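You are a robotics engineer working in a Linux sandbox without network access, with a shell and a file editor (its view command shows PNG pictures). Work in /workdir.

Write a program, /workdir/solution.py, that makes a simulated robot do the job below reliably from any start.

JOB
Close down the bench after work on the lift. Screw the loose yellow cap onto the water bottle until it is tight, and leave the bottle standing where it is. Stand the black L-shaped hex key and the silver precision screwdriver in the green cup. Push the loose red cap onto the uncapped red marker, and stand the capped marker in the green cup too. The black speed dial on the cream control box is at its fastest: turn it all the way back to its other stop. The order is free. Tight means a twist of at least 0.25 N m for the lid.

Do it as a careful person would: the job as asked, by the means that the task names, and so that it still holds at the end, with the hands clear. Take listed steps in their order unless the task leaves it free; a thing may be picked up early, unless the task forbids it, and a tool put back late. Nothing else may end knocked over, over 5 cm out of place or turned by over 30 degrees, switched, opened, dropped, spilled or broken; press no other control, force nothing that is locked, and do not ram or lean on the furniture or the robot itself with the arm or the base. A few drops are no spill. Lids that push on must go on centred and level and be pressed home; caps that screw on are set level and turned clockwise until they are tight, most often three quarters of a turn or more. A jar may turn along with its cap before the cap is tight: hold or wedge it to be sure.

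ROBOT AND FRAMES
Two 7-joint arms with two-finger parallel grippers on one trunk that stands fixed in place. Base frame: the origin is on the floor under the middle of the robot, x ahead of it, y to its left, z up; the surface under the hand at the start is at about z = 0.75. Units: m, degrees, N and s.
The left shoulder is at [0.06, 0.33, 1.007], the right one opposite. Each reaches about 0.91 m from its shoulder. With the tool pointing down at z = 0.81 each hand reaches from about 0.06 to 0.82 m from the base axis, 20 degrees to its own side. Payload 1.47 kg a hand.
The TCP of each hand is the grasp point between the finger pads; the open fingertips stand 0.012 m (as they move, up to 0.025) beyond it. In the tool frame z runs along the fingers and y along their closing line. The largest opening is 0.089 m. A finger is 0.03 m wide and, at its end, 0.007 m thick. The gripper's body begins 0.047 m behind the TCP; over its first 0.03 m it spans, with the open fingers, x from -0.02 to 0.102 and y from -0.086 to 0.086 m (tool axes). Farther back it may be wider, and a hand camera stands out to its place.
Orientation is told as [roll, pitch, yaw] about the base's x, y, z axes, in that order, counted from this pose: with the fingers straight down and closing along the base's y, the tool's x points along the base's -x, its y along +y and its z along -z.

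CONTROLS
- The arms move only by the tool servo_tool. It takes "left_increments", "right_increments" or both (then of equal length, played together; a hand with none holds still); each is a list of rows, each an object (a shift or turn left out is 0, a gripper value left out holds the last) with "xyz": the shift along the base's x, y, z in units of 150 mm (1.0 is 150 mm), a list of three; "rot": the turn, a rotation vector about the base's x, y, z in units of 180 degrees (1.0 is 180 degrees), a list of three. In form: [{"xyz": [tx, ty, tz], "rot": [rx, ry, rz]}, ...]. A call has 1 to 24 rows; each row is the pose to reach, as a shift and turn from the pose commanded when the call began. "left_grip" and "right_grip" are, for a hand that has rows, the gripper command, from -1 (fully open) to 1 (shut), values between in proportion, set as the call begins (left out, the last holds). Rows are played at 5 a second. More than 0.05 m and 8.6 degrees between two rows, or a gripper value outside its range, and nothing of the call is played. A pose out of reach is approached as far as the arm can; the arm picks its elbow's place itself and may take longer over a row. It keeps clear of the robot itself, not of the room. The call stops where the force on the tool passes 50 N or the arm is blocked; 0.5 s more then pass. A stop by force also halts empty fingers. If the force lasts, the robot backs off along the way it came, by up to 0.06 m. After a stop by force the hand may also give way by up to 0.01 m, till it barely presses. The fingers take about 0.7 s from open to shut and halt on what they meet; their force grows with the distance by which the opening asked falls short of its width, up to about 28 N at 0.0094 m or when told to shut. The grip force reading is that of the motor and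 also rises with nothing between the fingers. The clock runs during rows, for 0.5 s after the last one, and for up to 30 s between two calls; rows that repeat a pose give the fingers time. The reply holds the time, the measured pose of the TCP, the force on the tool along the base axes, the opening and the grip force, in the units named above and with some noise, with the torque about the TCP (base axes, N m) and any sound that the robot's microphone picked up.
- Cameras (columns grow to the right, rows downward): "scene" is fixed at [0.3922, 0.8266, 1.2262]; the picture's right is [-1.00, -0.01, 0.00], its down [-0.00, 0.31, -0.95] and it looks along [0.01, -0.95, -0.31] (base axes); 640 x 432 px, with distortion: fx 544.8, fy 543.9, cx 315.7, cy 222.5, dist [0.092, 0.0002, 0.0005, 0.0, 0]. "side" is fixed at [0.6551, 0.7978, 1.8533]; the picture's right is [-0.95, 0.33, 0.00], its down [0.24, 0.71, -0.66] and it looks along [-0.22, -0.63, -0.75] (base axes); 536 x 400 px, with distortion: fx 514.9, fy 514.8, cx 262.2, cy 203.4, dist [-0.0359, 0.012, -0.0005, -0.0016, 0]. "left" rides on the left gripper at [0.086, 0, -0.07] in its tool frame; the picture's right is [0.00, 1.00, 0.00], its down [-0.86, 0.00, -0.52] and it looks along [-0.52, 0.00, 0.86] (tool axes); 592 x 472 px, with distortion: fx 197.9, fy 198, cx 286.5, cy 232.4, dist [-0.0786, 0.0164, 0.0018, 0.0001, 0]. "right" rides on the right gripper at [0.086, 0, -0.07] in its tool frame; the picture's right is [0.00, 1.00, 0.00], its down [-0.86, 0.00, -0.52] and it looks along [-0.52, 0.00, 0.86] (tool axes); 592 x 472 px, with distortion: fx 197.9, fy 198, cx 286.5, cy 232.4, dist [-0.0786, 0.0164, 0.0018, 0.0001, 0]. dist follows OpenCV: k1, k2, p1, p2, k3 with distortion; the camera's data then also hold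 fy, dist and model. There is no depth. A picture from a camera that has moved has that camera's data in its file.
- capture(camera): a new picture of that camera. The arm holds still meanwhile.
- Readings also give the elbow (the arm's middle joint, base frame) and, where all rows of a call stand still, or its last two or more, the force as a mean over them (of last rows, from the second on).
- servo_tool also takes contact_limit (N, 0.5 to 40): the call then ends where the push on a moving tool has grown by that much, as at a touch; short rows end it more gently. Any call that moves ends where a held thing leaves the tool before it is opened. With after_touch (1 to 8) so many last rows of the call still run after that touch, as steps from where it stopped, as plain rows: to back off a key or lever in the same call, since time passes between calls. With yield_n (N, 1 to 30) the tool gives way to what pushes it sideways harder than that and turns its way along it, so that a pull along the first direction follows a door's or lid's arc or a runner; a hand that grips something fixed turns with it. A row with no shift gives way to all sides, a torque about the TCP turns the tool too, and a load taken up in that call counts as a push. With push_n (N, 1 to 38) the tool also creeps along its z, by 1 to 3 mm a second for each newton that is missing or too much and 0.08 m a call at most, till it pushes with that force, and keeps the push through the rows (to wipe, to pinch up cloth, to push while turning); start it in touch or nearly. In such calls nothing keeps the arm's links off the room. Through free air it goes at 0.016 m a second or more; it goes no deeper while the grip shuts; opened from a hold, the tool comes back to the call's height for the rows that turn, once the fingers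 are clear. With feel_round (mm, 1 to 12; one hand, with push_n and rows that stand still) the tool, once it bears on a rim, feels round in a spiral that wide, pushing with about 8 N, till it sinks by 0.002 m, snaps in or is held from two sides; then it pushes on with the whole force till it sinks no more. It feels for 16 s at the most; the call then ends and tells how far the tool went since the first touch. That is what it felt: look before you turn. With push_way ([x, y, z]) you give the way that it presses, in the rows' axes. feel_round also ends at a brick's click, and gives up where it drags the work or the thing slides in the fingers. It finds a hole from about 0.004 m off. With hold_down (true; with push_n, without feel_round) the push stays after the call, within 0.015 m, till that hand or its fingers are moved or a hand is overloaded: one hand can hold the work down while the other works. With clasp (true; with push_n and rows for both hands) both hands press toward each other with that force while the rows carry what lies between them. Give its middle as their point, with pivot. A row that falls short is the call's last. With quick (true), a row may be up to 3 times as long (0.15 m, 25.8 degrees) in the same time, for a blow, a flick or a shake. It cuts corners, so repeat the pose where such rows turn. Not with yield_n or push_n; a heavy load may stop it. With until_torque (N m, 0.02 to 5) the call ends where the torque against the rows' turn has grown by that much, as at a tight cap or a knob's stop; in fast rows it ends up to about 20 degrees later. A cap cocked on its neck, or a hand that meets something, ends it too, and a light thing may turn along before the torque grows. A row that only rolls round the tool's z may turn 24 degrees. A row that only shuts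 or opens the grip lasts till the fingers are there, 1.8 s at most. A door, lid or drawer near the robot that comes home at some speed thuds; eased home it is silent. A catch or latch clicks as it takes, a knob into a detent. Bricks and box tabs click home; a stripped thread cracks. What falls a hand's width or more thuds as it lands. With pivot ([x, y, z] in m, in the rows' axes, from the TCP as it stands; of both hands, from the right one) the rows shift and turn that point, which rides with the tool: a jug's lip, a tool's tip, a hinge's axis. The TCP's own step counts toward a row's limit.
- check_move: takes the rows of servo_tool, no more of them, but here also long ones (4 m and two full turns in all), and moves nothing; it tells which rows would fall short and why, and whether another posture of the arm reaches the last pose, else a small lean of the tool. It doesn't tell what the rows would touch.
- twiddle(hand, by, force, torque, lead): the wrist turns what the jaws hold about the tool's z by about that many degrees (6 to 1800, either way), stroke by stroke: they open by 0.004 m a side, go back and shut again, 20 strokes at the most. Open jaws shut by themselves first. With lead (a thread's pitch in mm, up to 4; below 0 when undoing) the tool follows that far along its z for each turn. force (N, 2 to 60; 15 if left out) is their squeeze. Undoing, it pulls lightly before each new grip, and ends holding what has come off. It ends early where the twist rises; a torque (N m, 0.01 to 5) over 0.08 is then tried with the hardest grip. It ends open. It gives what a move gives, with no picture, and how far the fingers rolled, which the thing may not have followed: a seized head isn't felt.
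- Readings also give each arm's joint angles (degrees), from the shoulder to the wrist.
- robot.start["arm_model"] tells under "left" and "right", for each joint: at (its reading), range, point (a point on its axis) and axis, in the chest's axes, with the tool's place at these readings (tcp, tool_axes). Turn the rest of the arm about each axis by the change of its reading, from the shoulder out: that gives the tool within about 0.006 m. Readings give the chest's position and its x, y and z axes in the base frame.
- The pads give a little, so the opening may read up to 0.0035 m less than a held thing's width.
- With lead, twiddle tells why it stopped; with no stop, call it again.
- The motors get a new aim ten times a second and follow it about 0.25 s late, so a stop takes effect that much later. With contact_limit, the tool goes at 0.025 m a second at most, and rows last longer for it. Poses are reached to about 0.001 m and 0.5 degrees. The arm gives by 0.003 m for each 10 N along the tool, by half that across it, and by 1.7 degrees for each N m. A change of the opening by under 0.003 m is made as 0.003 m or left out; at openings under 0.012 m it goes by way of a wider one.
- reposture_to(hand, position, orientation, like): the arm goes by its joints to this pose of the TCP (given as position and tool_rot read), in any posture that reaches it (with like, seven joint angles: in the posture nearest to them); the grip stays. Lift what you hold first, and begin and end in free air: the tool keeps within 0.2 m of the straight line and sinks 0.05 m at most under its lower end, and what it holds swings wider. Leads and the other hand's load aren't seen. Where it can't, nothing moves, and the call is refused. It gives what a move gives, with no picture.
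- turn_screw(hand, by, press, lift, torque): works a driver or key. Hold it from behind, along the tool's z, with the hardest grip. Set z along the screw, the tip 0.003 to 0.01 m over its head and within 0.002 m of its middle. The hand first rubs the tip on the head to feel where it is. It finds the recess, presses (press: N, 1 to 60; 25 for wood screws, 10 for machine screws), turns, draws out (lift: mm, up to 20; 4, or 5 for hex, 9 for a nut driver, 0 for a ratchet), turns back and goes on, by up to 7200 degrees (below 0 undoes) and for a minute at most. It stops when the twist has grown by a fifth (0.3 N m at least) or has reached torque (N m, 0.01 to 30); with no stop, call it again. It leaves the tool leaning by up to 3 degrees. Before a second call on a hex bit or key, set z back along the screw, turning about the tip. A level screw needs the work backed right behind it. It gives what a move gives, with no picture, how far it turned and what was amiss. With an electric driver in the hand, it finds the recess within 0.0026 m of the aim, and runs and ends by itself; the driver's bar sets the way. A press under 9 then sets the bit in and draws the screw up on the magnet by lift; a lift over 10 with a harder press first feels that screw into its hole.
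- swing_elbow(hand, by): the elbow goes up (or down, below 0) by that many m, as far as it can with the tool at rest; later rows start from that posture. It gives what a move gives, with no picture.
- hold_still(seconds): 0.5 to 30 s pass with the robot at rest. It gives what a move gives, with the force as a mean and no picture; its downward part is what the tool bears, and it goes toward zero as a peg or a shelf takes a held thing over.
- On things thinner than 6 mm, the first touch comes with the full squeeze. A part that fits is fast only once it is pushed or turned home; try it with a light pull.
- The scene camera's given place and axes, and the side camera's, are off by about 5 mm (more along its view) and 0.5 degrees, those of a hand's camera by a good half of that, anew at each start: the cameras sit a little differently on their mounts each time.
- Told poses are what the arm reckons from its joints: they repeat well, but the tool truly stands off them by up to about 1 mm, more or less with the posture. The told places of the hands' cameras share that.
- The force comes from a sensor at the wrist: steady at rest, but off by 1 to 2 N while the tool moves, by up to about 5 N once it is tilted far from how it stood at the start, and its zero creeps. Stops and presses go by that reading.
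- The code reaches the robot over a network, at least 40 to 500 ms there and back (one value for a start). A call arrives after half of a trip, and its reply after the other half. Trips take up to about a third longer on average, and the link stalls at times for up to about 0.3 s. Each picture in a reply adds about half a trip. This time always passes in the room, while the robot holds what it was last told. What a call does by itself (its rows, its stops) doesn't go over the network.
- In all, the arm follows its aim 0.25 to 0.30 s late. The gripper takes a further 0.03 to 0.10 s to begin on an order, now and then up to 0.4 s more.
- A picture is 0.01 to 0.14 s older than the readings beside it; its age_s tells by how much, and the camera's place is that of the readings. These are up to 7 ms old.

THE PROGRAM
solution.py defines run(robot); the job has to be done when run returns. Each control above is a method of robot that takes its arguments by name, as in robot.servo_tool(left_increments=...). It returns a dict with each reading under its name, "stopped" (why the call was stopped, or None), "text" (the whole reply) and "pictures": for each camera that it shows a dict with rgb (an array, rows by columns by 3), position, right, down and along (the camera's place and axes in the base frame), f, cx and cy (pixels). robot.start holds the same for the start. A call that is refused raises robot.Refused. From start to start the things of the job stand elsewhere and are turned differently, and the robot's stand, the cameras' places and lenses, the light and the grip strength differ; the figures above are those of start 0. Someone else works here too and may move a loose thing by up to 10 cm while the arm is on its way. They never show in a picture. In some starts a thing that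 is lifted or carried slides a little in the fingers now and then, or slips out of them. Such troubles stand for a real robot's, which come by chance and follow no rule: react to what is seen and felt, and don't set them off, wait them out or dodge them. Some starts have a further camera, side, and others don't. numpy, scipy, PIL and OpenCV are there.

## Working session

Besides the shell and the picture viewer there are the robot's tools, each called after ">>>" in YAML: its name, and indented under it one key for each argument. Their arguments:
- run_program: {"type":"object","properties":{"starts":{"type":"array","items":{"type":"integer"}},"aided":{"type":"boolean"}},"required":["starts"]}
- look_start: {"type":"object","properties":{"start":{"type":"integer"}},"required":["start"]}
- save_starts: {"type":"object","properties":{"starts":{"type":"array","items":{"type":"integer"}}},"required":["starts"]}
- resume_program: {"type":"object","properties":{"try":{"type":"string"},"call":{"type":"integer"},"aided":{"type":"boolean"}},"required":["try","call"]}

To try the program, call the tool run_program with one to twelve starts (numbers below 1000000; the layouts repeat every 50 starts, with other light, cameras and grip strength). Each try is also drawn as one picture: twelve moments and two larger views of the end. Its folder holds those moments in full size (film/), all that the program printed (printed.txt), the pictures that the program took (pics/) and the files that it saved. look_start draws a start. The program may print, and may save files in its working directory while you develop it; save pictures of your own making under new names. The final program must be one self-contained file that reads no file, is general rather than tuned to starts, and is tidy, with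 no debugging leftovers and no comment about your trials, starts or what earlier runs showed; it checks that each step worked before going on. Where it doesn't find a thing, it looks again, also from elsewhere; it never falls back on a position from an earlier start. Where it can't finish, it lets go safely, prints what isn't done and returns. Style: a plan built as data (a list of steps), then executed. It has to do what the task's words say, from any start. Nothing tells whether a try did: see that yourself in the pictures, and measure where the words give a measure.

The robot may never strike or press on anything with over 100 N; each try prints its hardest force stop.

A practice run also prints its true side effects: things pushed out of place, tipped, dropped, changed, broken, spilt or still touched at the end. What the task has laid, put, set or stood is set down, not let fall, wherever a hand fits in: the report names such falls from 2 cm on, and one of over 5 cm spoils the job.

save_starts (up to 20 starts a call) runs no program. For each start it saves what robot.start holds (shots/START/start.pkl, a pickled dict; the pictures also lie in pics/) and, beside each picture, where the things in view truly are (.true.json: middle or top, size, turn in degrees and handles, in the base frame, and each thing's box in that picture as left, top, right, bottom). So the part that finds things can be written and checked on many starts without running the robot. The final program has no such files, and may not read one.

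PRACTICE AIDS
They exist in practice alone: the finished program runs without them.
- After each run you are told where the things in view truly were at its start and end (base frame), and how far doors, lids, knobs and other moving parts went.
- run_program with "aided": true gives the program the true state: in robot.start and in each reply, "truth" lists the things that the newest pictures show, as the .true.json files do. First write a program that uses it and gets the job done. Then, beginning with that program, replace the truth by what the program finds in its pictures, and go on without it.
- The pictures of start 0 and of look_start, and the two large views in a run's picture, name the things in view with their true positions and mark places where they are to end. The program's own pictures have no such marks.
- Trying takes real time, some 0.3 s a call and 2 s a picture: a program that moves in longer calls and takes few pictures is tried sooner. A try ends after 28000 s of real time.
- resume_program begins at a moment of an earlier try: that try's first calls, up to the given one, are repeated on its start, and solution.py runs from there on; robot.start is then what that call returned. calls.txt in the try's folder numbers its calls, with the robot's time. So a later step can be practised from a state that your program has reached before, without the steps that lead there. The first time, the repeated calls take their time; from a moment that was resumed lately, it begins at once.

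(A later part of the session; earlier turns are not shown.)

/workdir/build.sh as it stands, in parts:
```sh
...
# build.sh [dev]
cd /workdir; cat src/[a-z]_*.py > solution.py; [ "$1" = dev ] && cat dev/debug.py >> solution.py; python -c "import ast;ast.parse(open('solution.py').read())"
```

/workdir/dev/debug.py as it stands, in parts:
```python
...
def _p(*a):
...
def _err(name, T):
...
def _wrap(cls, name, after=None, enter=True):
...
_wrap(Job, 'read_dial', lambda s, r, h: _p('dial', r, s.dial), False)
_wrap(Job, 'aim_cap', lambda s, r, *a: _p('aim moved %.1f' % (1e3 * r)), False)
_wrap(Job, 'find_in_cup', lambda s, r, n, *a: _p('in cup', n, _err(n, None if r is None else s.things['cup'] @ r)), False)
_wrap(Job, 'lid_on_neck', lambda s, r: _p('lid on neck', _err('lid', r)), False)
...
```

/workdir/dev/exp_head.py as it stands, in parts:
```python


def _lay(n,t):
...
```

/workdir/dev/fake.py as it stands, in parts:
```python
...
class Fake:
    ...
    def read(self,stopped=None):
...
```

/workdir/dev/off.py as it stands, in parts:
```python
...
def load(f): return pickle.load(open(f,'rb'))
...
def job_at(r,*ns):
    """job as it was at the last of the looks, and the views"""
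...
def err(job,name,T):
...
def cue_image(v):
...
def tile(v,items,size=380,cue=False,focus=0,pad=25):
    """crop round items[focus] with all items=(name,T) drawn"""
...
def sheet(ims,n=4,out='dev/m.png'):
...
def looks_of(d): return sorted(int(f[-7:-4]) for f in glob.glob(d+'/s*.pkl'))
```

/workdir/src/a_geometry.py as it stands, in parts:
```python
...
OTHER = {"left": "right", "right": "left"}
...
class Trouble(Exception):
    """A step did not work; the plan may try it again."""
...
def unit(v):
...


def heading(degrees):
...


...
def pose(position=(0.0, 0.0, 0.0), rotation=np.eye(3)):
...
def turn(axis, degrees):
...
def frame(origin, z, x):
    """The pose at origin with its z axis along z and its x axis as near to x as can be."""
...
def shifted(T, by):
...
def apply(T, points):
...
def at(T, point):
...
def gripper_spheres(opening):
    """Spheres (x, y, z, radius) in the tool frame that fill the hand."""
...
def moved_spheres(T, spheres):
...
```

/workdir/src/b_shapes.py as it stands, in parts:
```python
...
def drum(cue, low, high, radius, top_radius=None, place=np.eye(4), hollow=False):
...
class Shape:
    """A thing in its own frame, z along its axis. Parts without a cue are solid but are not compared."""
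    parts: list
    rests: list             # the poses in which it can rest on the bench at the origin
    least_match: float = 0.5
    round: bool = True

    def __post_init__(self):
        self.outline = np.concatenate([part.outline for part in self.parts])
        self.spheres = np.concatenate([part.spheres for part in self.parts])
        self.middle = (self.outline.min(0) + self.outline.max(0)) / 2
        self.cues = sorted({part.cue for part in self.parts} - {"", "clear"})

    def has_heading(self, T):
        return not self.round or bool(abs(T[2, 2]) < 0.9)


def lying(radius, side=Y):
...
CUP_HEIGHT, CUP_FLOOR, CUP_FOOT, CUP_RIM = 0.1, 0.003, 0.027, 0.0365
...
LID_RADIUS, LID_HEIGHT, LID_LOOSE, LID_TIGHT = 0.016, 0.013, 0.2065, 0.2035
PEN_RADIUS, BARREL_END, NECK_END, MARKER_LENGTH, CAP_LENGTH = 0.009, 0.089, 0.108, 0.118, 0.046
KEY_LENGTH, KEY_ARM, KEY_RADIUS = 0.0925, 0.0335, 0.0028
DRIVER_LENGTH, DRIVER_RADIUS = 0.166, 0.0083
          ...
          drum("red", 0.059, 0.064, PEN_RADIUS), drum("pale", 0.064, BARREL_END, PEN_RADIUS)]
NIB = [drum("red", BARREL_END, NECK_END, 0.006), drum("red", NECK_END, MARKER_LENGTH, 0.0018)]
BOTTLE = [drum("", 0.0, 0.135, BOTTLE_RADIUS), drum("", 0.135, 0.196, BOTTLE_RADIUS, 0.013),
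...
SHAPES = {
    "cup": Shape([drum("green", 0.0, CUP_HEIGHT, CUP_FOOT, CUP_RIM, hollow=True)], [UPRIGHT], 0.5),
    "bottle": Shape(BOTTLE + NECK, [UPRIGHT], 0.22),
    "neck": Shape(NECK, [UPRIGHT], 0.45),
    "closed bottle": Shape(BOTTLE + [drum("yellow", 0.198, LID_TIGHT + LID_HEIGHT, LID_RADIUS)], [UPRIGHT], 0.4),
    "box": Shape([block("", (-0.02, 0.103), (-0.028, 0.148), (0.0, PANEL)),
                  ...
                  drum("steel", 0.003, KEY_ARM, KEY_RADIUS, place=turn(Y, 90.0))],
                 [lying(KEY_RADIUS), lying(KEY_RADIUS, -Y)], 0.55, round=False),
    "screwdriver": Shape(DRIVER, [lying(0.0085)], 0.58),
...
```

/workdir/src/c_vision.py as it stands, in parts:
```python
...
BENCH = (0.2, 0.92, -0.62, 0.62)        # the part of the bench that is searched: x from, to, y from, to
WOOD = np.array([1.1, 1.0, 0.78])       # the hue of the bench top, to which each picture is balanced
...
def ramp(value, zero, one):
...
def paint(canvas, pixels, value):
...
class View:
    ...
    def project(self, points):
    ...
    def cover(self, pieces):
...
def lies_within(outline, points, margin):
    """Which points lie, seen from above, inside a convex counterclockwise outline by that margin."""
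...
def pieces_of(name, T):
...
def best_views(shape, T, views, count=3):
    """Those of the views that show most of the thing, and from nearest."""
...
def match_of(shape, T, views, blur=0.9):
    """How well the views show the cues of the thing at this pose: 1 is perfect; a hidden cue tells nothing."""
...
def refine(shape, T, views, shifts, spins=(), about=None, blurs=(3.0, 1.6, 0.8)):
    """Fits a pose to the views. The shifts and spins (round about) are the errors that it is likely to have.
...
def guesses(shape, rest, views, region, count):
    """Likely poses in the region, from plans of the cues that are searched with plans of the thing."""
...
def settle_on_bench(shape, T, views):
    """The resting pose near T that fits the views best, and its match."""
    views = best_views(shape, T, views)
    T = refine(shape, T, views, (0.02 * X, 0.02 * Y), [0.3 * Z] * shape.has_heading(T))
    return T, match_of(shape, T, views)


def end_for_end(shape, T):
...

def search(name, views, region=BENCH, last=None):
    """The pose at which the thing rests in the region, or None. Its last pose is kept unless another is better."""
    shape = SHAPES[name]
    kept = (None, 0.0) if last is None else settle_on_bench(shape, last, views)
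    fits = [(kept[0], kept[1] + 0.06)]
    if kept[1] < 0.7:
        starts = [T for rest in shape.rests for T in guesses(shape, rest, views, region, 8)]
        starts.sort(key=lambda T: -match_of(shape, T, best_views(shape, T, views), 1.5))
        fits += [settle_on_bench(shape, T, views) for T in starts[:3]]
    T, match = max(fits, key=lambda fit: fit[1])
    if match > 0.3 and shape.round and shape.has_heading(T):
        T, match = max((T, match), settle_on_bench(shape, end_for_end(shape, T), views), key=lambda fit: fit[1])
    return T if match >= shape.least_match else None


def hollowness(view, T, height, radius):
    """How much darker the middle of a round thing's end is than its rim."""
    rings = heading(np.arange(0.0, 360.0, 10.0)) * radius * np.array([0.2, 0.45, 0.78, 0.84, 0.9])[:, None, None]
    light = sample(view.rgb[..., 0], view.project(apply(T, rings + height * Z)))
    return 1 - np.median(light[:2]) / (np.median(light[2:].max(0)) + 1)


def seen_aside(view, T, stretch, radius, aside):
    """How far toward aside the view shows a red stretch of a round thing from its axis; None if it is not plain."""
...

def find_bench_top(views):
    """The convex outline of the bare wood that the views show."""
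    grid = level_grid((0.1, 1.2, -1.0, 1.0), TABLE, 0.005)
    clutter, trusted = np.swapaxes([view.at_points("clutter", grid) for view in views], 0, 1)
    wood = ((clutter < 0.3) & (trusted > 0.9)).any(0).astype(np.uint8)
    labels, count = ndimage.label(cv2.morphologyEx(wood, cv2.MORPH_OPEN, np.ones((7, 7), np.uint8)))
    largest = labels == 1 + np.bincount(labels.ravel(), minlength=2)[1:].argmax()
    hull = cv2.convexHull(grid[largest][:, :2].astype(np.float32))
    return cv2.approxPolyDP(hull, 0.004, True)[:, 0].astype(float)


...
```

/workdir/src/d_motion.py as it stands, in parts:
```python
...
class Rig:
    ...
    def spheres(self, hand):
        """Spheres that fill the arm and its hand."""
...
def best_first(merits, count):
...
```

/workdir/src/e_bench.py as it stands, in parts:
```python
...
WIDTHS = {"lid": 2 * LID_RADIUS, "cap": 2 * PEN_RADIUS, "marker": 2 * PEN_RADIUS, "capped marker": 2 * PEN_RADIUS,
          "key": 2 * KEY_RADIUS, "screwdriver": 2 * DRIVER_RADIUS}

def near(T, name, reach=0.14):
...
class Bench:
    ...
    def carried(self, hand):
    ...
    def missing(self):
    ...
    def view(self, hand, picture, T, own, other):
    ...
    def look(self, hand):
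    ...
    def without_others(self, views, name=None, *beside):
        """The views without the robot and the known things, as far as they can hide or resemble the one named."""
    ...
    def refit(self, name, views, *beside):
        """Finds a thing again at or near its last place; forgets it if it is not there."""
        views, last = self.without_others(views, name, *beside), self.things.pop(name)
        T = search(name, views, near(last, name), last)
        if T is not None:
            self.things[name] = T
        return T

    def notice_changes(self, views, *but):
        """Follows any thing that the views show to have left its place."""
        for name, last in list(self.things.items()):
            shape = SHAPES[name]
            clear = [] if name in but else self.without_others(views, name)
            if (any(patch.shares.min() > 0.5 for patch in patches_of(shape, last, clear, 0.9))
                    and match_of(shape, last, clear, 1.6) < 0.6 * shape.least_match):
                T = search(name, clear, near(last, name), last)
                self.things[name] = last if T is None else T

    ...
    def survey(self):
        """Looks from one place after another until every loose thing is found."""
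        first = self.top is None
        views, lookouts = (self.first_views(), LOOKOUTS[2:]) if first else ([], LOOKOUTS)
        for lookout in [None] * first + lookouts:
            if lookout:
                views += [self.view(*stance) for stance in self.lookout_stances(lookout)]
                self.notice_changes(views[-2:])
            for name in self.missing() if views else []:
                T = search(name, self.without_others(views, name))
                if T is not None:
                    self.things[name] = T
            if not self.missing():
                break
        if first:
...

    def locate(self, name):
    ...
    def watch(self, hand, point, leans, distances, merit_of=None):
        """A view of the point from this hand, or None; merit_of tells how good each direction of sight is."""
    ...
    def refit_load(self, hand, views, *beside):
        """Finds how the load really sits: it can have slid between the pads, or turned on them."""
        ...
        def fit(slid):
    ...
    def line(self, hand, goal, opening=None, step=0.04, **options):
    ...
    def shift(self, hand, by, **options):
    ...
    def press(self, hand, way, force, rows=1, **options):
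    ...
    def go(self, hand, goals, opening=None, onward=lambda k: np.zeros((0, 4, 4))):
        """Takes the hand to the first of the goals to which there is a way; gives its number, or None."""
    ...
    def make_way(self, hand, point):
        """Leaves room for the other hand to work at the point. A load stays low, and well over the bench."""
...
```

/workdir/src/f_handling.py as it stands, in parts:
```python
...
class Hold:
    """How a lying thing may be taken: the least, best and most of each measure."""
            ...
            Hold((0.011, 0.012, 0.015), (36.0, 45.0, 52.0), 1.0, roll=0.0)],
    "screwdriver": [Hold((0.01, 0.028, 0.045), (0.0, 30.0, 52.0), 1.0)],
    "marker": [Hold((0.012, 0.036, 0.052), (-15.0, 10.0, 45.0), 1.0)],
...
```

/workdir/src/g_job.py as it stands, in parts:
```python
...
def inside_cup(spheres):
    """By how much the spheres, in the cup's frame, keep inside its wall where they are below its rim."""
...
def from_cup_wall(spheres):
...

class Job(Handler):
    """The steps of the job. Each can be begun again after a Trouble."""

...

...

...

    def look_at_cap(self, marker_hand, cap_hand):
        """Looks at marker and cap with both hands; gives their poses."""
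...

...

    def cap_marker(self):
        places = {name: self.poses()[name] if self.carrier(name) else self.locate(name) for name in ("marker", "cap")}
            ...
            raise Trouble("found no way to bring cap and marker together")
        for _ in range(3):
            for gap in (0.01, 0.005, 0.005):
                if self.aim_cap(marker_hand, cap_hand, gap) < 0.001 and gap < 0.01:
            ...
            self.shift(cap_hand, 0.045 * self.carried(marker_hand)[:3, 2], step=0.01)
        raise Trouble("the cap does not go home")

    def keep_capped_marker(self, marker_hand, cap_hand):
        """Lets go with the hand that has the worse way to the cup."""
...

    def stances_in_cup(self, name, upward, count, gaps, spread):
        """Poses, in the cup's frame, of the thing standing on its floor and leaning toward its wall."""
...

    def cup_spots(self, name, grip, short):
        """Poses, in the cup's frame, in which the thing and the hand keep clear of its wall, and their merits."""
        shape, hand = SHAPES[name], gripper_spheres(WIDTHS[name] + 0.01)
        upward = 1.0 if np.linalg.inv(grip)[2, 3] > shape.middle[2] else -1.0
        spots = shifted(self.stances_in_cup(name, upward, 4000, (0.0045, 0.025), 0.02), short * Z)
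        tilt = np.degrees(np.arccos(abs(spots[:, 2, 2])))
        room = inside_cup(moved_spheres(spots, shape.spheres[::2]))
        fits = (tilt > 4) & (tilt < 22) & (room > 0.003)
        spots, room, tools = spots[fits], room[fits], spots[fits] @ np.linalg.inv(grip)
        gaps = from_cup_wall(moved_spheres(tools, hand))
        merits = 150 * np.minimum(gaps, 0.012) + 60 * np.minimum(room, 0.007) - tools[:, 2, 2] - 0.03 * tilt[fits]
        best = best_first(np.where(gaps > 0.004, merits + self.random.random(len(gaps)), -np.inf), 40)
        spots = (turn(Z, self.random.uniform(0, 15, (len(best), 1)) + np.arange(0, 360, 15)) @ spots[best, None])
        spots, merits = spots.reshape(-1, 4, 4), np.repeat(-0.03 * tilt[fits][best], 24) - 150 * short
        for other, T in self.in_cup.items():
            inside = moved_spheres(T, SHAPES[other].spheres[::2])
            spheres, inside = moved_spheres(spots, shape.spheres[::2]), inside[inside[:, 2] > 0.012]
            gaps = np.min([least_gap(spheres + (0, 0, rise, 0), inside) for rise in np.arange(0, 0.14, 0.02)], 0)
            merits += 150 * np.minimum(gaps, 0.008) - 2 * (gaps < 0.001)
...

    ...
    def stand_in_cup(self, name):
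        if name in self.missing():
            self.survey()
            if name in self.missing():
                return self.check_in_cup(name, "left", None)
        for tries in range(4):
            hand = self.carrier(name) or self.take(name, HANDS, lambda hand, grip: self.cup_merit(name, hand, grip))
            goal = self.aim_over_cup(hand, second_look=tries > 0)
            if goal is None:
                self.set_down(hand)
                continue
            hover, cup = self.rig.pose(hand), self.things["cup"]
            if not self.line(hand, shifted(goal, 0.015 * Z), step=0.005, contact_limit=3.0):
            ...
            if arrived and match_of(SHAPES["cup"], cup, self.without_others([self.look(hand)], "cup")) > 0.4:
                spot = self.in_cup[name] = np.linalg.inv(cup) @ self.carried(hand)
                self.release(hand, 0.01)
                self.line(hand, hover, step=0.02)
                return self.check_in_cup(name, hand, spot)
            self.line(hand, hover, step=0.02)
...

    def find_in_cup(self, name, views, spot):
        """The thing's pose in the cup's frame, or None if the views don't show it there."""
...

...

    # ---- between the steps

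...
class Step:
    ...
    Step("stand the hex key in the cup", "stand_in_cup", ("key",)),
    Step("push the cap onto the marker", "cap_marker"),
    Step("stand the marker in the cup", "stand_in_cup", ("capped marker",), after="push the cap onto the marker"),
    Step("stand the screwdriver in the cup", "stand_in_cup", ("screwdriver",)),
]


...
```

```bash
cd /workdir; cat > dev/t1.py <<'E'
exec(open('dev/off.py').read())
rundir=lambda r:'runs/017_start1'; ims=[]
for n in (256,238,250,252):
    job,vs=job_at(0,n); v=vs[0]; print(job.top.round(3).tolist(), job.truth.get('hex key'))
    im=v.rgb[...,::-1].astype(np.uint8).copy(); c=cue_image(v)
    for I in (im,c):
        if 'key' in job.things:
            for piece in pieces_of('key',job.things['key']): cv2.polylines(I,[cv2.convexHull(v.project(piece).astype(np.int32))],True,(255,0,255),1)
    ims+=[cv2.resize(im,None,fx=.64,fy=.64,interpolation=cv2.INTER_AREA),cv2.resize(c,None,fx=.64,fy=.64,interpolation=cv2.INTER_AREA)]
sheet(ims)
E
python dev/t1.py
```

```text
[[0.375, 0.785], [0.35, 0.76], [0.335, -0.185], [0.35, -0.675], [0.91, -1.0], [1.195, -1.0], [1.195, 0.275], [1.18, 0.635], [1.125, 0.795], [0.79, 0.795]] {'name': 'hex key', 'centre': [0.436, 0.452, 0.752], 'size': [0.095, 0.036, 0.005], 'yaw': -38.0, 'tilt': 180, 'foot_top_z': [0.75, 0.755], 'handles': [[0.438, 0.47, 0.752]]}
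[[0.375, 0.785], [0.35, 0.76], [0.335, -0.185], [0.35, -0.675], [0.91, -1.0], [1.195, -1.0], [1.195, 0.275], [1.18, 0.635], [1.125, 0.795], [0.79, 0.795]] {'name': 'hex key', 'centre': [0.45, 0.377, 0.752], 'size': [0.095, 0.036, 0.005], 'yaw': -3.0, 'tilt': 0, 'foot_top_z': [0.75, 0.755], 'handles': [[0.44, 0.362, 0.752]]}
[[0.375, 0.785], [0.35, 0.76], [0.335, -0.185], [0.35, -0.675], [0.91, -1.0], [1.195, -1.0], [1.195, 0.275], [1.18, 0.635], [1.125, 0.795], [0.79, 0.795]] {'name': 'hex key', 'centre': [0.436, 0.452, 0.752], 'size': [0.095, 0.036, 0.005], 'yaw': -38.0, 'tilt': 180, 'foot_top_z': [0.75, 0.755], 'handles': [[0.438, 0.47, 0.752]]}
[[0.375, 0.785], [0.35, 0.76], [0.335, -0.185], [0.35, -0.675], [0.91, -1.0], [1.195, -1.0], [1.195, 0.275], [1.18, 0.635], [1.125, 0.795], [0.79, 0.795]] {'name': 'hex key', 'centre': [0.436, 0.452, 0.752], 'size': [0.095, 0.036, 0.005], 'yaw': -38.0, 'tilt': 180, 'foot_top_z': [0.75, 0.755], 'handles': [[0.438, 0.47, 0.752]]}
```

View /workdir/dev/m.png

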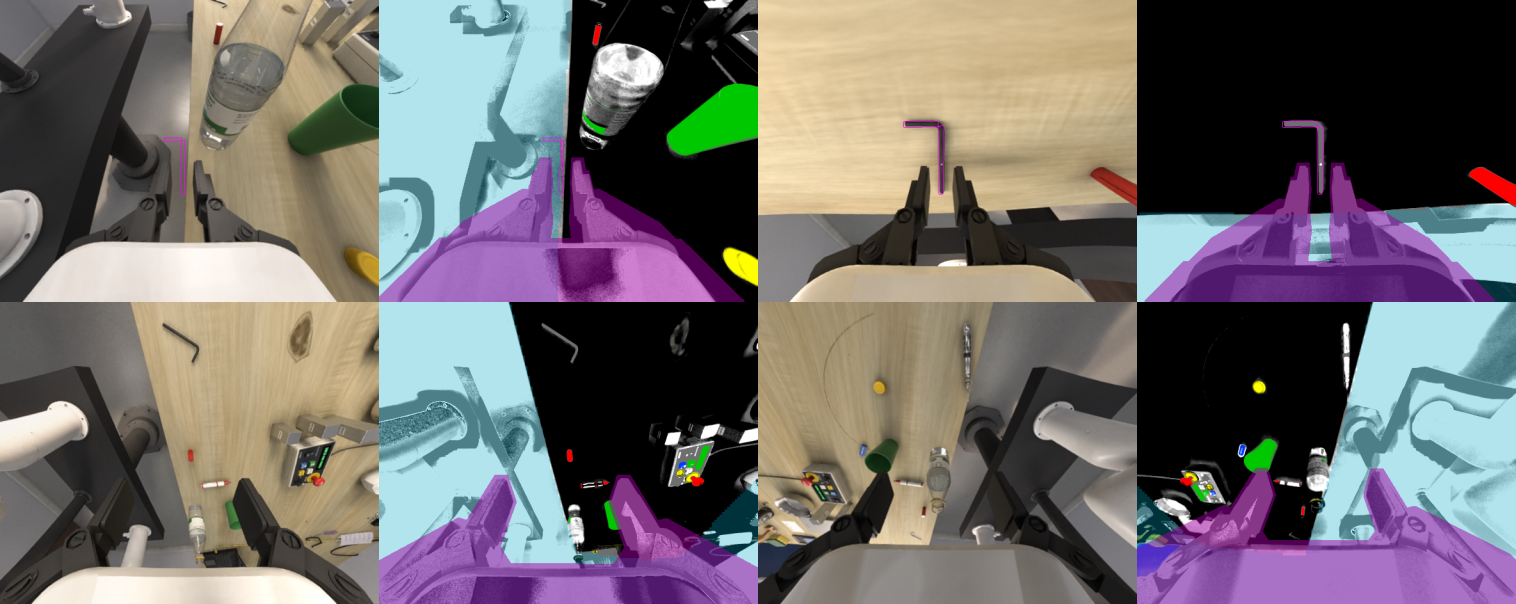

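```bash
cd /workdir; python - <<'E'
p='src/c_vision.py'; s=open(p).read()
s=s.replace('''    wood = ((clutter < 0.3) & (trusted > 0.9)).any(0).astype(np.uint8)
''','''    wood = (np.sum(np.where(clutter < 0.3, 1, -2) * (trusted > 0.9), 0) > 0).astype(np.uint8)
''')
s=s.replace('''    T = refine(shape, T, views, (0.02 * X, 0.02 * Y), [0.3 * Z] * shape.has_heading(T))
    return T, match_of(shape, T, views)
''','''    T = refine(shape, T, views, (0.02 * X, 0.02 * Y), [0.3 * Z] * shape.has_heading(T))
    match = match_of(shape, T, views)
    return T, min(match, 1.8 * match_of(shape.telltale, T, views)) if shape.telltale else match
''')
a=s.index('def search(name'); b=s.index('def hollowness(')
s=s[:a]+'''def search(name, views, top, region=BENCH, last=None):
    """The pose at which the thing rests on the bench top, or None. Its last pose is kept unless another is better."""
    shape = SHAPES[name]
    fits = [] if last is None else [settle_on_bench(shape, last, views)]
    bonus = [0.06] * len(fits)
    if not fits or fits[0][1] < 0.7:
        starts = [T for rest in shape.rests for T in guesses(shape, rest, views, region, 8)
                  if lies_within(top, at(T, shape.middle), 0.0)]
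        starts.sort(key=lambda T: -match_of(shape, T, best_views(shape, T, views), 1.5))
        fits += [settle_on_bench(shape, T, views) for T in starts[:3]]
        bonus += [0.0] * 3
    T, match = max(zip(fits, bonus), key=lambda pair: pair[0][1] + pair[1], default=[(None, 0.0)])[0]
    if match > 0.3 and shape.round and shape.has_heading(T):
        other, other_match = settle_on_bench(shape, end_for_end(shape, T), views)
        if other_match > match + 0.03 * (last is not None):
            T, match = other, other_match
    return T if match >= shape.least_match else None


'''+s[b:]
open(p,'w').write(s)
p='src/b_shapes.py'; s=open(p).read()
s=s.replace('''    round: bool = True
''','''    round: bool = True
    telltale: object = None     # a small piece of it without which it is something else
''').replace('''    rests: list             #''','''    rests: list                 #''')
s=s.replace('''                 [lying(KEY_RADIUS), lying(KEY_RADIUS, -Y)], 0.55, round=False),''','''                 [lying(KEY_RADIUS), lying(KEY_RADIUS, -Y)], 0.55, round=False,
                 telltale=Shape([drum("clear", -0.005, KEY_LENGTH, 0.007),
                                 drum("steel", 0.007, KEY_ARM, KEY_RADIUS, place=turn(Y, 90.0))], [])),''')
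open(p,'w').write(s)
p='src/e_bench.py'; s=open(p).read()
s=s.replace('search(name, views, near(last, name), last)','search(name, views, self.top, near(last, name), last)').replace('search(name, clear, near(last, name), last)','search(name, clear, self.top, near(last, name), last)').replace('search(name, self.without_others(views, name))','search(name, self.without_others(views, name), self.top)')
open(p,'w').write(s)
E
cat > dev/t1.py <<'E'
exec(open('dev/off.py').read())
for d,ns in (('runs/017_start1',(0,900,3,6,8,10)),('runs/017_start0',(0,900,3,6,8,10))):
    rundir=lambda r:d; print(looks_of(d)[:8]); ns=[n for n in looks_of(d) if n<=10 or n==900]
    job,vs=job_at(0,*ns); j2,_=job_at(0,117 if 'start0' in d else 250); job.mounts=j2.mounts; job.things={}
    vs=[job.view(*load(d+'/s%03d.pkl'%n)['stance']) for n in ns]
    print(find_bench_top(job.without_others(vs)).round(3).tolist())
rundir=lambda r:'runs/017_start1'
job,vs=job_at(0,250,252); T=search('key',job.without_others(vs,'key'),job.top); print(err(job,'key',T))
rundir=lambda r:'runs/017_start0'; ims=[]
for n in (117,206,215,244):
    job,vs=job_at(0,n); v=vs[0]; cup=_lay('cup',job.truth['plastic cup']); print(job.truth.get('hex key'))
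    g=cv2.GaussianBlur(v.rgb[...,1],(0,0),0.7); cl=cv2.morphologyEx(g,cv2.MORPH_CLOSE,cv2.getStructuringElement(cv2.MORPH_ELLIPSE,(13,13)))
    w=copy.copy(v); w.rgb=255*(v.rgb/255)**0.45; ims.append(tile(w,[('cup',cup)],380,pad=15))
    w=copy.copy(v); w.rgb=np.dstack([255*ramp((g+3)/(cl+3),0.9,0.55)]*3); ims.append(tile(w,[('cup',cup)],380,pad=15))
    c=v.project(at(cup,0.003*Z)).astype(int); print(v.rgb[c[1]-16:c[1]+17:2,c[0]].astype(int).tolist())
sheet(ims)
E
python dev/t1.py
```

```text
[0, 3, 6, 8, 10, 13, 16, 23]
[[1.125, 0.795], [0.375, 0.785], [0.355, 0.77], [0.35, -0.67], [1.025, -1.0], [1.195, -1.0], [1.195, 0.08], [1.18, 0.635]]
[0, 3, 6, 8, 10, 13, 16, 24]
[[1.195, -1.0], [1.195, -0.07], [1.18, 0.185], [1.075, 0.885], [0.75, 0.895], [0.305, 0.89], [0.3, 0.85], [0.305, -0.575], [1.005, -1.0]]
[0.5, -1.4, 0.8]
{'name': 'hex key', 'centre': [0.433, -0.006, 0.801], 'size': [0.095, 0.036, 0.005], 'yaw': 1.0, 'tilt': 74, 'foot_top_z': [0.753, 0.85], 'handles': [[0.438, -0.013, 0.786]]}
[[6, 10, 4], [6, 12, 4], [7, 14, 5], [8, 14, 7], [6, 13, 6], [8, 16, 9], [10, 16, 8], [10, 16, 9], [7, 16, 8], [9, 18, 9], [4, 10, 4], [2, 8, 2], [8, 15, 6], [10, 21, 11], [11, 22, 10], [9, 19, 8], [12, 22, 11]]
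{'name': 'hex key', 'centre': [0.433, -0.006, 0.801], 'size': [0.095, 0.036, 0.005], 'yaw': 1.0, 'tilt': 74, 'foot_top_z': [0.753, 0.85], 'handles': [[0.438, -0.013, 0.786]]}
[[131, 154, 106], [59, 88, 53], [13, 29, 16], [17, 29, 19], [20, 31, 21], [21, 30, 23], [18, 28, 21], [23, 29, 24], [1, 5, 2], [10, 13, 9], [8, 16, 7], [14, 18, 8], [49, 17, 6], [154, 69, 58], [255, 213, 204], [238, 228, 217], [235, 228, 215]]
{'name': 'hex key', 'centre': [0.44, 0.002, 0.801], 'size': [0.095, 0.036, 0.005], 'yaw': -1.0, 'tilt': 73, 'foot_top_z': [0.753, 0.849], 'handles': [[0.445, -0.005, 0.786]]}
[[171, 52, 50], [171, 50, 50], [171, 52, 50], [172, 51, 50], [168, 47, 45], [167, 46, 43], [167, 46, 43], [169, 47, 43], [179, 62, 57], [87, 23, 19], [30, 21, 19], [6, 7, 5], [3, 7, 2], [8, 15, 10], [11, 18, 10], [12, 20, 11], [10, 19, 9]]
{'name': 'hex key', 'centre': [0.442, 0.004, 0.8], 'size': [0.095, 0.036, 0.005], 'yaw': -2.0, 'tilt': 67, 'foot_top_z': [0.753, 0.847], 'handles': [[0.445, -0.006, 0.786]]}
[[3, 4, 3], [2, 3, 2], [4, 5, 4], [2, 3, 2], [2, 2, 1], [3, 2, 1], [2, 3, 1], [30, 29, 28], [43, 40, 39], [39, 37, 32], [18, 17, 14], [16, 18, 13], [20, 27, 19], [6, 18, 5], [8, 21, 7], [13, 29, 12], [12, 27, 12]]
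```

View /workdir/dev/m.png

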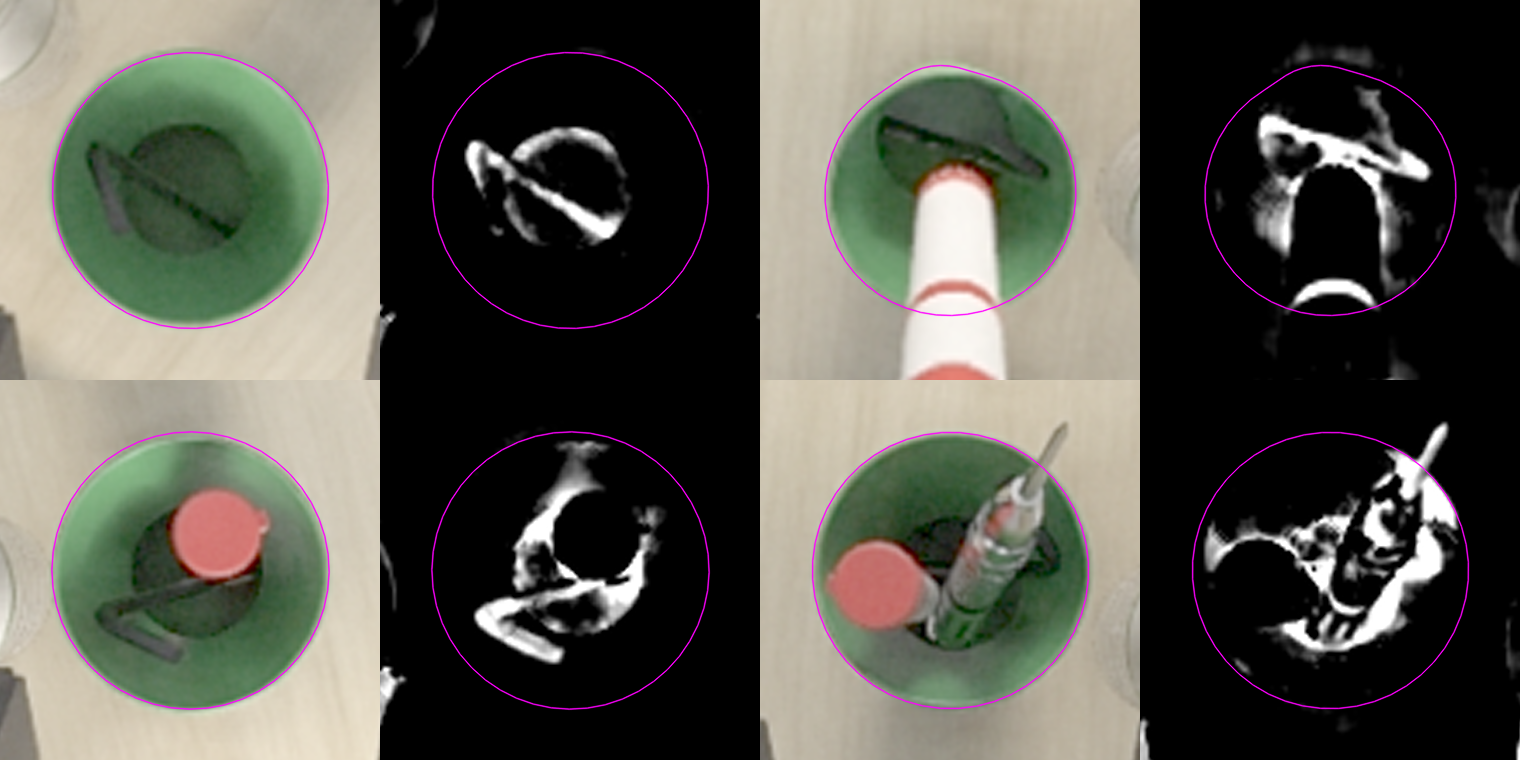

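```bash
cd /workdir; python - <<'E'
p='src/c_vision.py'; s=open(p).read()
a=s.index('def find_bench_top(views):')
s=s[:a]+'''def cup_evidence(view, cup):
    """For each pixel, from -1 to 1, whether it shows something not red, or red, that stands in the cup."""
    cues, wall = view.cues(), SHAPES["cup"].outline
    whole, mouth = view.cover([apply(cup, wall * (1.1, 1.1, 1))]), view.cover([apply(cup, wall[wall[:, 2] > 0] * 0.96)])
    green = cv2.GaussianBlur(view.rgb / (view.wood / WOOD).astype(np.float32), (0, 0), 0.7) @ np.float32([-0.5, 1, -0.5])
    green = np.maximum(green, 0) + 2
    around = cv2.morphologyEx(green, cv2.MORPH_CLOSE, cv2.getStructuringElement(cv2.MORPH_ELLIPSE, (15, 15)))
    thing = np.where(mouth, np.maximum(ramp(green / around, 0.88, 0.6), 1 - cues["green"]), cues["clutter"])
    trusted = view.seen & (mouth | (1 - whole) & view.backed)
    return np.array([(2 * (thing - cues["red"]).clip(0, 1) - 1) * trusted, (2 * cues["red"] - 1) * view.seen])


def explained(shape, poses, view, evidence):
    """For each pose of a thing in the cup, the sum of the evidence under its drawing, and the sum of its size."""
    parts = sorted(shape.parts, key=lambda part: at(poses[0], part.outline.mean(0))[2])
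    outlines = [view.project(apply(poses, part.outline[::3])) for part in parts]
    corners = np.concatenate(outlines, 1).reshape(-1, 2)
    (u, v), (right, bottom) = np.clip([corners.min(0), corners.max(0) + 2], 0, view.seen.shape[::-1]).astype(int)
    layers, sums = evidence[:, v:bottom, u:right], []
    for pieces in zip(*outlines):
        canvas = np.zeros(layers.shape[1:], np.uint8)
        for part, piece in zip(parts, pieces):
            paint(canvas, piece - (u, v), 1 + (part.cue == "red"))
        under = np.concatenate([layers[0][canvas == 1], layers[1][canvas == 2]])
        sums.append((under.sum(), abs(under).sum()))
    return np.array(sums).T


'''+s[a:]
open(p,'w').write(s)

p='src/f_handling.py'; s=open(p).read()
s=s.replace('''"screwdriver": [Hold((0.01, 0.028, 0.045), (0.0, 30.0, 52.0), 1.0)],''','''"screwdriver": [Hold((0.095, 0.109, 0.115), (15.0, 38.0, 50.0), -1.0)],''')
open(p,'w').write(s)
p='src/e_bench.py'; s=open(p).read()
s=s.replace('"screwdriver": 2 * DRIVER_RADIUS}','"screwdriver": 0.015}')
open(p,'w').write(s)

p='src/g_job.py'; s=open(p).read()
a=s.index('    def look_at_cap(self'); b=s.index('    def cap_marker(self):')
s=s[:a]+'''    def look_at_cap(self, marker_hand, cap_hand, afresh):
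        """The poses of marker and cap. Each hand's view tells how far the cap's mouth is beside the marker's neck."""
        views = [self.look(marker_hand), self.look(cap_hand)]
        for hand, name in ((marker_hand, "marker"), (cap_hand, "cap")):
            clear = self.without_others(views, name)
            if afresh or match_of(SHAPES[name], self.carried(hand), clear) < 0.6:
                if self.refit_load(hand, views) < 0.7 * SHAPES[name].least_match:
                    raise Trouble(f"the {name} is not to be seen in the hand")
        marker, cap = self.carried(marker_hand), self.carried(cap_hand)
        asides = np.array([unit(np.cross(marker[:3, 2], cap[:3, 3] - view.camera[:3, 3])) for view in views])
        offsets = [(seen_aside(view, cap, (0.002, 0.008), PEN_RADIUS, aside),
                    seen_aside(view, marker, (0.096, 0.106), NECK_RADIUS, aside)) for view, aside in zip(views, asides)]
        offsets = [0.0 if None in pair else pair[0] - pair[1] for pair in offsets]
        return marker, shifted(cap, np.linalg.pinv(asides, 0.2) @ offsets)

    def aim_cap(self, marker_hand, cap_hand):
        """Holds the cap in line with the marker, its mouth a little before the tip."""
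        for looks in range(6):
            marker, cap = self.look_at_cap(marker_hand, cap_hand, afresh=looks == 0)
            aimed = frame(at(marker, (0, 0, MARKER_LENGTH + 0.007)), marker[:3, 2], cap[:3, 0])
            self.line(cap_hand, aimed @ np.linalg.inv(cap) @ self.rig.pose(cap_hand), step=0.01)
            if looks and np.linalg.norm(np.cross((aimed - cap)[:3, 3], marker[:3, 2])) < 0.0007:
                break

    def cap_gap(self, marker_hand, cap_hand):
        """How far the cap has yet to go."""
        return (np.linalg.inv(self.carried(marker_hand)) @ self.carried(cap_hand))[2, 3] - BARREL_END

    def push_cap(self, marker_hand, cap_hand, feel):
        """Slides the cap over the neck, feeling for it if so told, and presses it; True if it has gone home."""
        way = -self.carried(marker_hand)[:3, 2]
        self.rig.heard = ""
        self.shift(cap_hand, (self.cap_gap(marker_hand, cap_hand) + 0.003) * way, step=0.002, contact_limit=4.0)
        if feel and self.cap_gap(marker_hand, cap_hand) > 0.013:
            self.press(cap_hand, way, 8.0, feel_round=3.0)
        if self.cap_gap(marker_hand, cap_hand) > 0.013:
            return False
        for force in (22.0, 32.0):
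            if "snap" not in self.rig.heard:
                self.press(cap_hand, way, force, rows=10)
        self.look_at_cap(marker_hand, cap_hand, afresh=True)
        return self.cap_gap(marker_hand, cap_hand) < (0.007 if "snap" in self.rig.heard else 0.0)

'''+s[b:]
a=s.index('''        for _ in range(3):
            for gap in (0.01, 0.005'''); b=s.index('        raise Trouble("the cap does not go home")')
s=s[:a]+'''        for tries in range(4):
            self.aim_cap(marker_hand, cap_hand)
            if self.push_cap(marker_hand, cap_hand, feel=tries > 0):
                return self.keep_capped_marker(marker_hand, cap_hand)
            back = 0.042 - self.cap_gap(marker_hand, cap_hand)
            self.shift(cap_hand, back * self.carried(marker_hand)[:3, 2], step=0.01)
'''+s[b:]

a=s.index('    def stances_in_cup('); b=s.index('        for other, T in self.in_cup.items():')
s=s[:a]+'''    def cup_spots(self, name, grip, short):
        """Poses, in the cup's frame, in which the thing leans toward the wall and the hand keeps clear of it."""
        shape, hand, count = SHAPES[name], gripper_spheres(WIDTHS[name] + 0.01), 4000
        upward = 1.0 if np.linalg.inv(grip)[2, 3] > shape.middle[2] else -1.0
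        fall, foot, spin, *sides = self.random.uniform((0.004, 0, 0, 0, 0), (0.025, 1, 360, 360, 360), (count, 5)).T
        feet = heading(sides[0]) * 0.02 * np.sqrt(foot)[:, None]
        tops = heading(sides[1]) * (CUP_RIM - WIDTHS[name] / 2 - fall)[:, None]
        spots = shifted(standing_in_cup(shape, upward, feet, tops, spin), short * Z)
        tilt = np.degrees(np.arccos(abs(spots[:, 2, 2])))
        room = inside_cup(moved_spheres(spots, shape.spheres[::2]))
        fits = np.flatnonzero((tilt > 4) & (tilt < 22) & (room > 0.003))
        tools = spots[fits] @ np.linalg.inv(grip)
        gaps, liking = from_cup_wall(moved_spheres(tools, hand)), -0.03 * tilt[fits] - 50 * fall[fits]
        merits = liking + 150 * np.minimum(gaps, 0.012) + 60 * np.minimum(room[fits], 0.007) - tools[:, 2, 2]
        best = best_first(np.where(gaps > 0.004, merits + self.random.random(len(gaps)), -np.inf), 40)
        spots = turn(Z, self.random.uniform(0, 15, (len(best), 1)) + np.arange(0, 360, 15)) @ spots[fits[best], None]
        spots, merits = spots.reshape(-1, 4, 4), np.repeat(liking[best], 24) - 150 * short
'''+s[b:]
s=s.replace('''class Job(Handler):''','''def standing_in_cup(shape, upward, feet, tops, spins):
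    """Poses, in the cup's frame, of a thing that stands on its floor at feet and points to tops at its rim's height."""
    foot = shape.outline[:, 2].max() if upward < 0 else 0.0
    T = frame(feet, upward * (tops + CUP_HEIGHT * Z - feet), X) @ turn(Z, spins) @ pose(-foot * Z)
    return shifted(T, Z * (CUP_FLOOR - apply(T, shape.outline[::3])[..., 2].min(-1, keepdims=True)))


class Job(Handler):''')
a=s.index('    def find_in_cup('); b=s.index('    # ---- between the steps')
s=s[:a]+'''    def find_in_cup(self, name, view, evidence, upward):
        """The standing pose, in the cup's frame, that explains the most of the evidence, and how surely."""
        shape, cup = SHAPES[name], self.things["cup"]
        limits = np.array([CUP_FOOT, CUP_FOOT, CUP_RIM, CUP_RIM, 180.0])
        tried = self.random.uniform(-limits, limits, (8000, 5))
        for spread in (0.2, 0.12, 0.07, 0.04, 0.02):
            feet, tops = (np.pad(tried[:, k:k + 2], ((0, 0), (0, 1))) for k in (0, 2))
            poses = standing_in_cup(shape, upward, feet, tops, tried[:, 4])
            fits = np.flatnonzero(inside_cup(moved_spheres(poses, shape.spheres[::2])) > -0.002)[:2000]
            gains, sizes = explained(shape, cup @ poses[fits], view, evidence)
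            best = np.argsort(-gains)[:12]
            kept = tried[fits[best]]
            tried = np.concatenate([kept, self.random.normal(np.repeat(kept, 40, 0), spread * limits)])
        return gains[best[0]] / (sizes[best[0]] + 100), poses[fits[best[0]]]

    def look_into_cup(self, hand, *sought):
        """Finds how the things in the cup stand now, the thick ones first; gives the names of those that it sees."""
        mouth = at(self.locate("cup"), (0, 0, CUP_HEIGHT))
        self.make_way(OTHER[hand], mouth)
        view = self.watch(hand, mouth, (10, 35), (0.09, 0.16), lambda sights: -12 * sights[:, 2]) or self.look(hand)
        names, seen = sorted({*self.in_cup, *sought}, key=WIDTHS.get, reverse=True), []
        if self.refit("cup", [view]) is None:
            return seen
        evidence = cup_evidence(self.without_others([view], "cup", *names)[0], self.things["cup"])
        for name in names:
            upwards = [np.sign(self.in_cup[name][2, 2])] if name in self.in_cup else [1.0, -1.0]
            sureness, T = max((self.find_in_cup(name, view, evidence, upward) for upward in upwards),
                              key=lambda fit: fit[0])
            if sureness > 0.3:
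                self.in_cup[name] = T
                seen.append(name)
                evidence *= 1 - cv2.dilate(view.cover(pieces_of(name, self.things["cup"] @ T)), np.ones((7, 7)))
        return seen

    def check_in_cup(self, name, hand):
        """Makes sure of a thing that was let go in the cup: it is seen in there, or else nowhere round the cup."""
        if name not in self.look_into_cup(hand):
            spot = self.in_cup.pop(name)
            self.survey()
            if name in self.things or "cup" not in self.things:
                raise Trouble(f"the {name} is not in the cup")
            self.in_cup[name] = spot

'''+s[b:]
s=s.replace('''            if name in self.missing():
                return self.check_in_cup(name, "left", None)
''','''            if name in self.missing() and name in self.look_into_cup("left", name):
                return
''').replace('''                spot = self.in_cup[name] = np.linalg.inv(cup) @ self.carried(hand)''','''                self.in_cup[name] = np.linalg.inv(cup) @ self.carried(hand)''').replace("return self.check_in_cup(name, hand, spot)","return self.check_in_cup(name, hand)")
s=s.replace('''    Step("push the cap onto the marker", "cap_marker"),
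''','''    Step("stand the screwdriver in the cup", "stand_in_cup", ("screwdriver",)),
    Step("push the cap onto the marker", "cap_marker"),
''').replace('''after="push the cap onto the marker"),
    Step("stand the screwdriver in the cup", "stand_in_cup", ("screwdriver",)),
''','''after="push the cap onto the marker"),
''')
open(p,'w').write(s)
p='src/b_shapes.py'; s=open(p).read()
s=s.replace('PEN_RADIUS, BARREL_END, NECK_END, MARKER_LENGTH, CAP_LENGTH = 0.009, 0.089, 0.108, 0.118, 0.046','PEN_RADIUS, NECK_RADIUS, BARREL_END, NECK_END, MARKER_LENGTH, CAP_LENGTH = 0.009, 0.006, 0.089, 0.108, 0.118, 0.046').replace('drum("red", BARREL_END, NECK_END, 0.006)','drum("red", BARREL_END, NECK_END, NECK_RADIUS)')
open(p,'w').write(s)
p='dev/debug.py'; s=open(p).read()
s=s.replace("_wrap(Job, 'aim_cap', lambda s, r, *a: _p('aim moved %.1f' % (1e3 * r)), False)\n","")
s=s.replace("""_wrap(Job, 'find_in_cup', lambda s, r, n, *a: _p('in cup', n, _err(n, None if r is None else s.things['cup'] @ r)), False)""","""_wrap(Job, 'find_in_cup', lambda s, r, n, *a: _p('in cup', n, 'sure %.2f' % r[0], _err(n, s.things['cup'] @ r[1])), False)
_wrap(Job, 'cap_gap', lambda s, r, *a: _p('gap %.1f' % (1e3 * r)), False)""")
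open(p,'w').write(s)
E
cat > dev/t1.py <<'E'
exec(open('dev/off.py').read())
ims=[]
for d,n,names in (('runs/017_start0',117,{'key':-1}),('runs/017_start0',215,{'key':-1,'capped marker':1}),('runs/017_start0',244,{'key':-1,'capped marker':1,'screwdriver':1}),('runs/017_start1',454,{'capped marker':1,'key':1,'screwdriver':1})):
    rundir=lambda r:d; job,vs=job_at(0,n); v=vs[0]; t0=time.time()
    job.watch=lambda *a:v; job.make_way=lambda *a:0
    job.in_cup={k:pose((0,0,.05),np.diag([1,u,u]))@pose(-0.05*Z) for k,u in names.items()}
    for k in names: job.things.pop(k,None)
    f=job.find_in_cup
    def g(*a): r=f(*a); print(a[0],'%.2f'%r[0],err(job,a[0],job.things['cup']@r[1])); return r
    job.find_in_cup=g
    print(job.look_into_cup('left'),'%.1fs'%(time.time()-t0)); P=job.poses(); cup=P['cup']
    w=copy.copy(v); w.rgb=255*(v.rgb/255)**0.45; ims.append(tile(w,[('cup',cup)]+[(k,P[k]) for k in names],380,pad=25))
    e=cup_evidence(job.without_others([v],'cup',*names)[0],cup); w.rgb=np.dstack([e[1],e[0],e[0]])*127+128; ims.append(tile(w,[('cup',cup)],380,pad=25))
sheet(ims)
E
python dev/t1.py
```

```text
key 0.20 [-0.5, -0.3, 0.7]
[] 0.2s
capped marker 0.80 [-2.7, 9.1, -0.4]
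key 0.41 [3.9, 1.1, 1.6]
['capped marker', 'key'] 0.6s
capped marker 0.76 [1.9, 6.7, -0.5]
screwdriver 0.45 [0.7, 8.8, 1.9]
key 0.60 [13.0, -22.4, 2.9]
['capped marker', 'screwdriver', 'key'] 1.0s
capped marker 0.83 [3.8, 4.8, -0.5]
screwdriver 0.19 [189.7, 247.1, 80.5]
key 0.20 [139.8, -617.6, 47.5]
['capped marker'] 0.9s
```

View /workdir/dev/m.png

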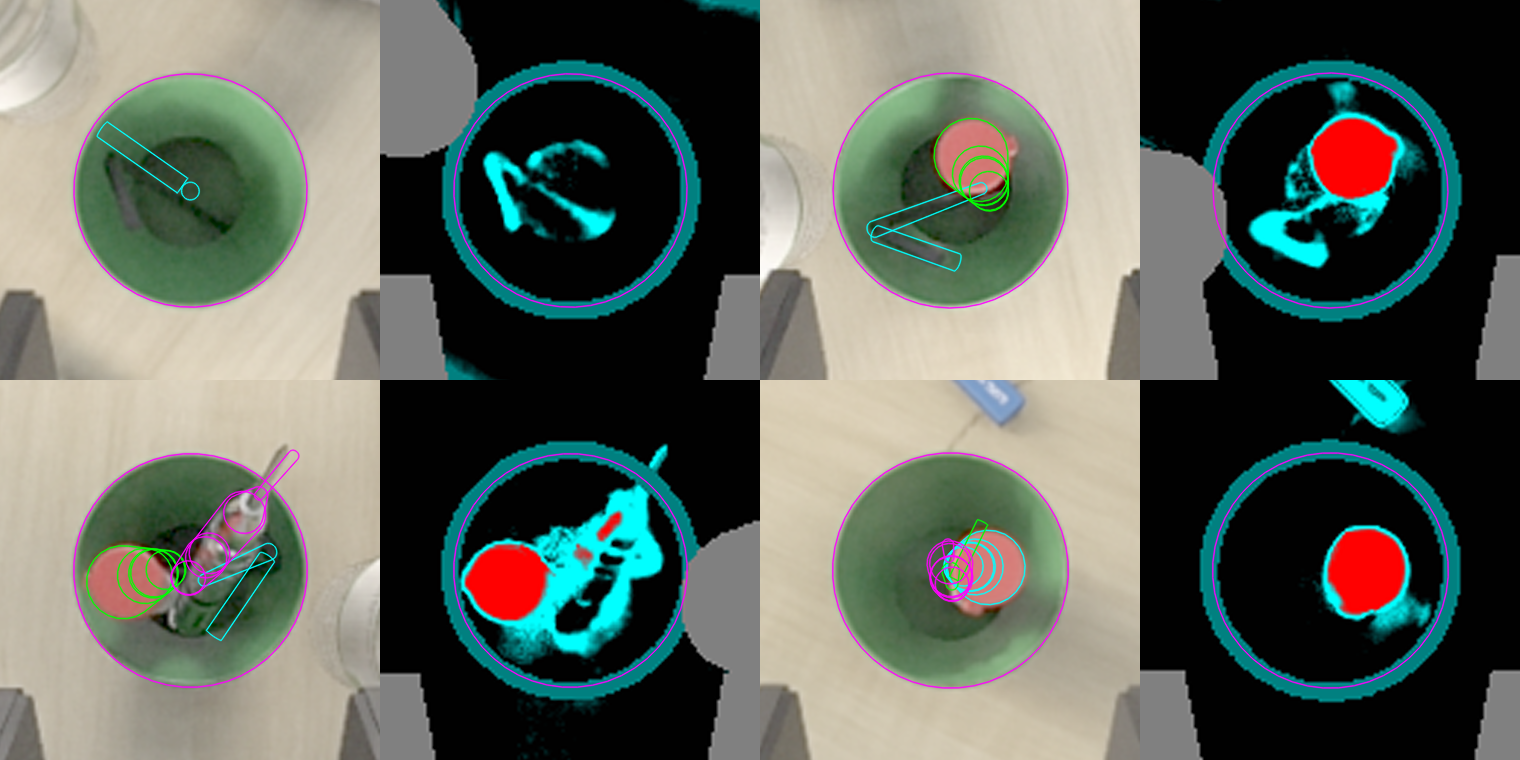

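```bash
cd /workdir; python - <<'E'
p='src/c_vision.py'; s=open(p).read()
s=s.replace('''    return np.array([(2 * (thing - cues["red"]).clip(0, 1) - 1) * trusted, (2 * cues["red"] - 1) * view.seen])''','''    thing = thing * (1 - cv2.dilate(cues["red"], np.ones((5, 5))))
    return np.array([(1.35 * thing - 0.35) * trusted, (2 * cues["red"] - 1) * view.seen])''').replace("For each pixel, from -1 to 1, whether it shows something not red, or red, that stands in the cup.","For each pixel, how much speaks for something not red, and for something red, standing in the cup.")
open(p,'w').write(s)
p='src/g_job.py'; s=open(p).read()
s=s.replace('''            fits = np.flatnonzero(inside_cup(moved_spheres(poses, shape.spheres[::2])) > -0.002)[:2000]
''','''            room = inside_cup(moved_spheres(poses, shape.spheres[::2]))
            stable = (abs(poses[:, 2, 2]) < 0.99) | (name == "capped marker")
            fits = np.flatnonzero(stable & (room > -0.003))[:3000]
''').replace("(8000, 5)","(20000, 5)")
open(p,'w').write(s)
E
python dev/t1.py
```

```text
key 0.52 [2.3, 1.1, 1.3]
['key'] 0.4s
capped marker 0.79 [-3.5, 8.3, -0.4]
key 0.61 [5.7, 1.6, 1.8]
['capped marker', 'key'] 0.9s
capped marker 0.73 [3.5, 0.7, -0.7]
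screwdriver 0.59 [7.7, 1.5, 1.2]
key 0.61 [10.3, -13.8, -2.4]
['capped marker', 'screwdriver', 'key'] 1.3s
capped marker 0.80 [-1.3, 0.2, -0.9]
screwdriver 0.31 [189.9, 248.3, 80.2]
key 0.00 [128.4, -627.4, 51.9]
['capped marker', 'screwdriver'] 2.1s
```

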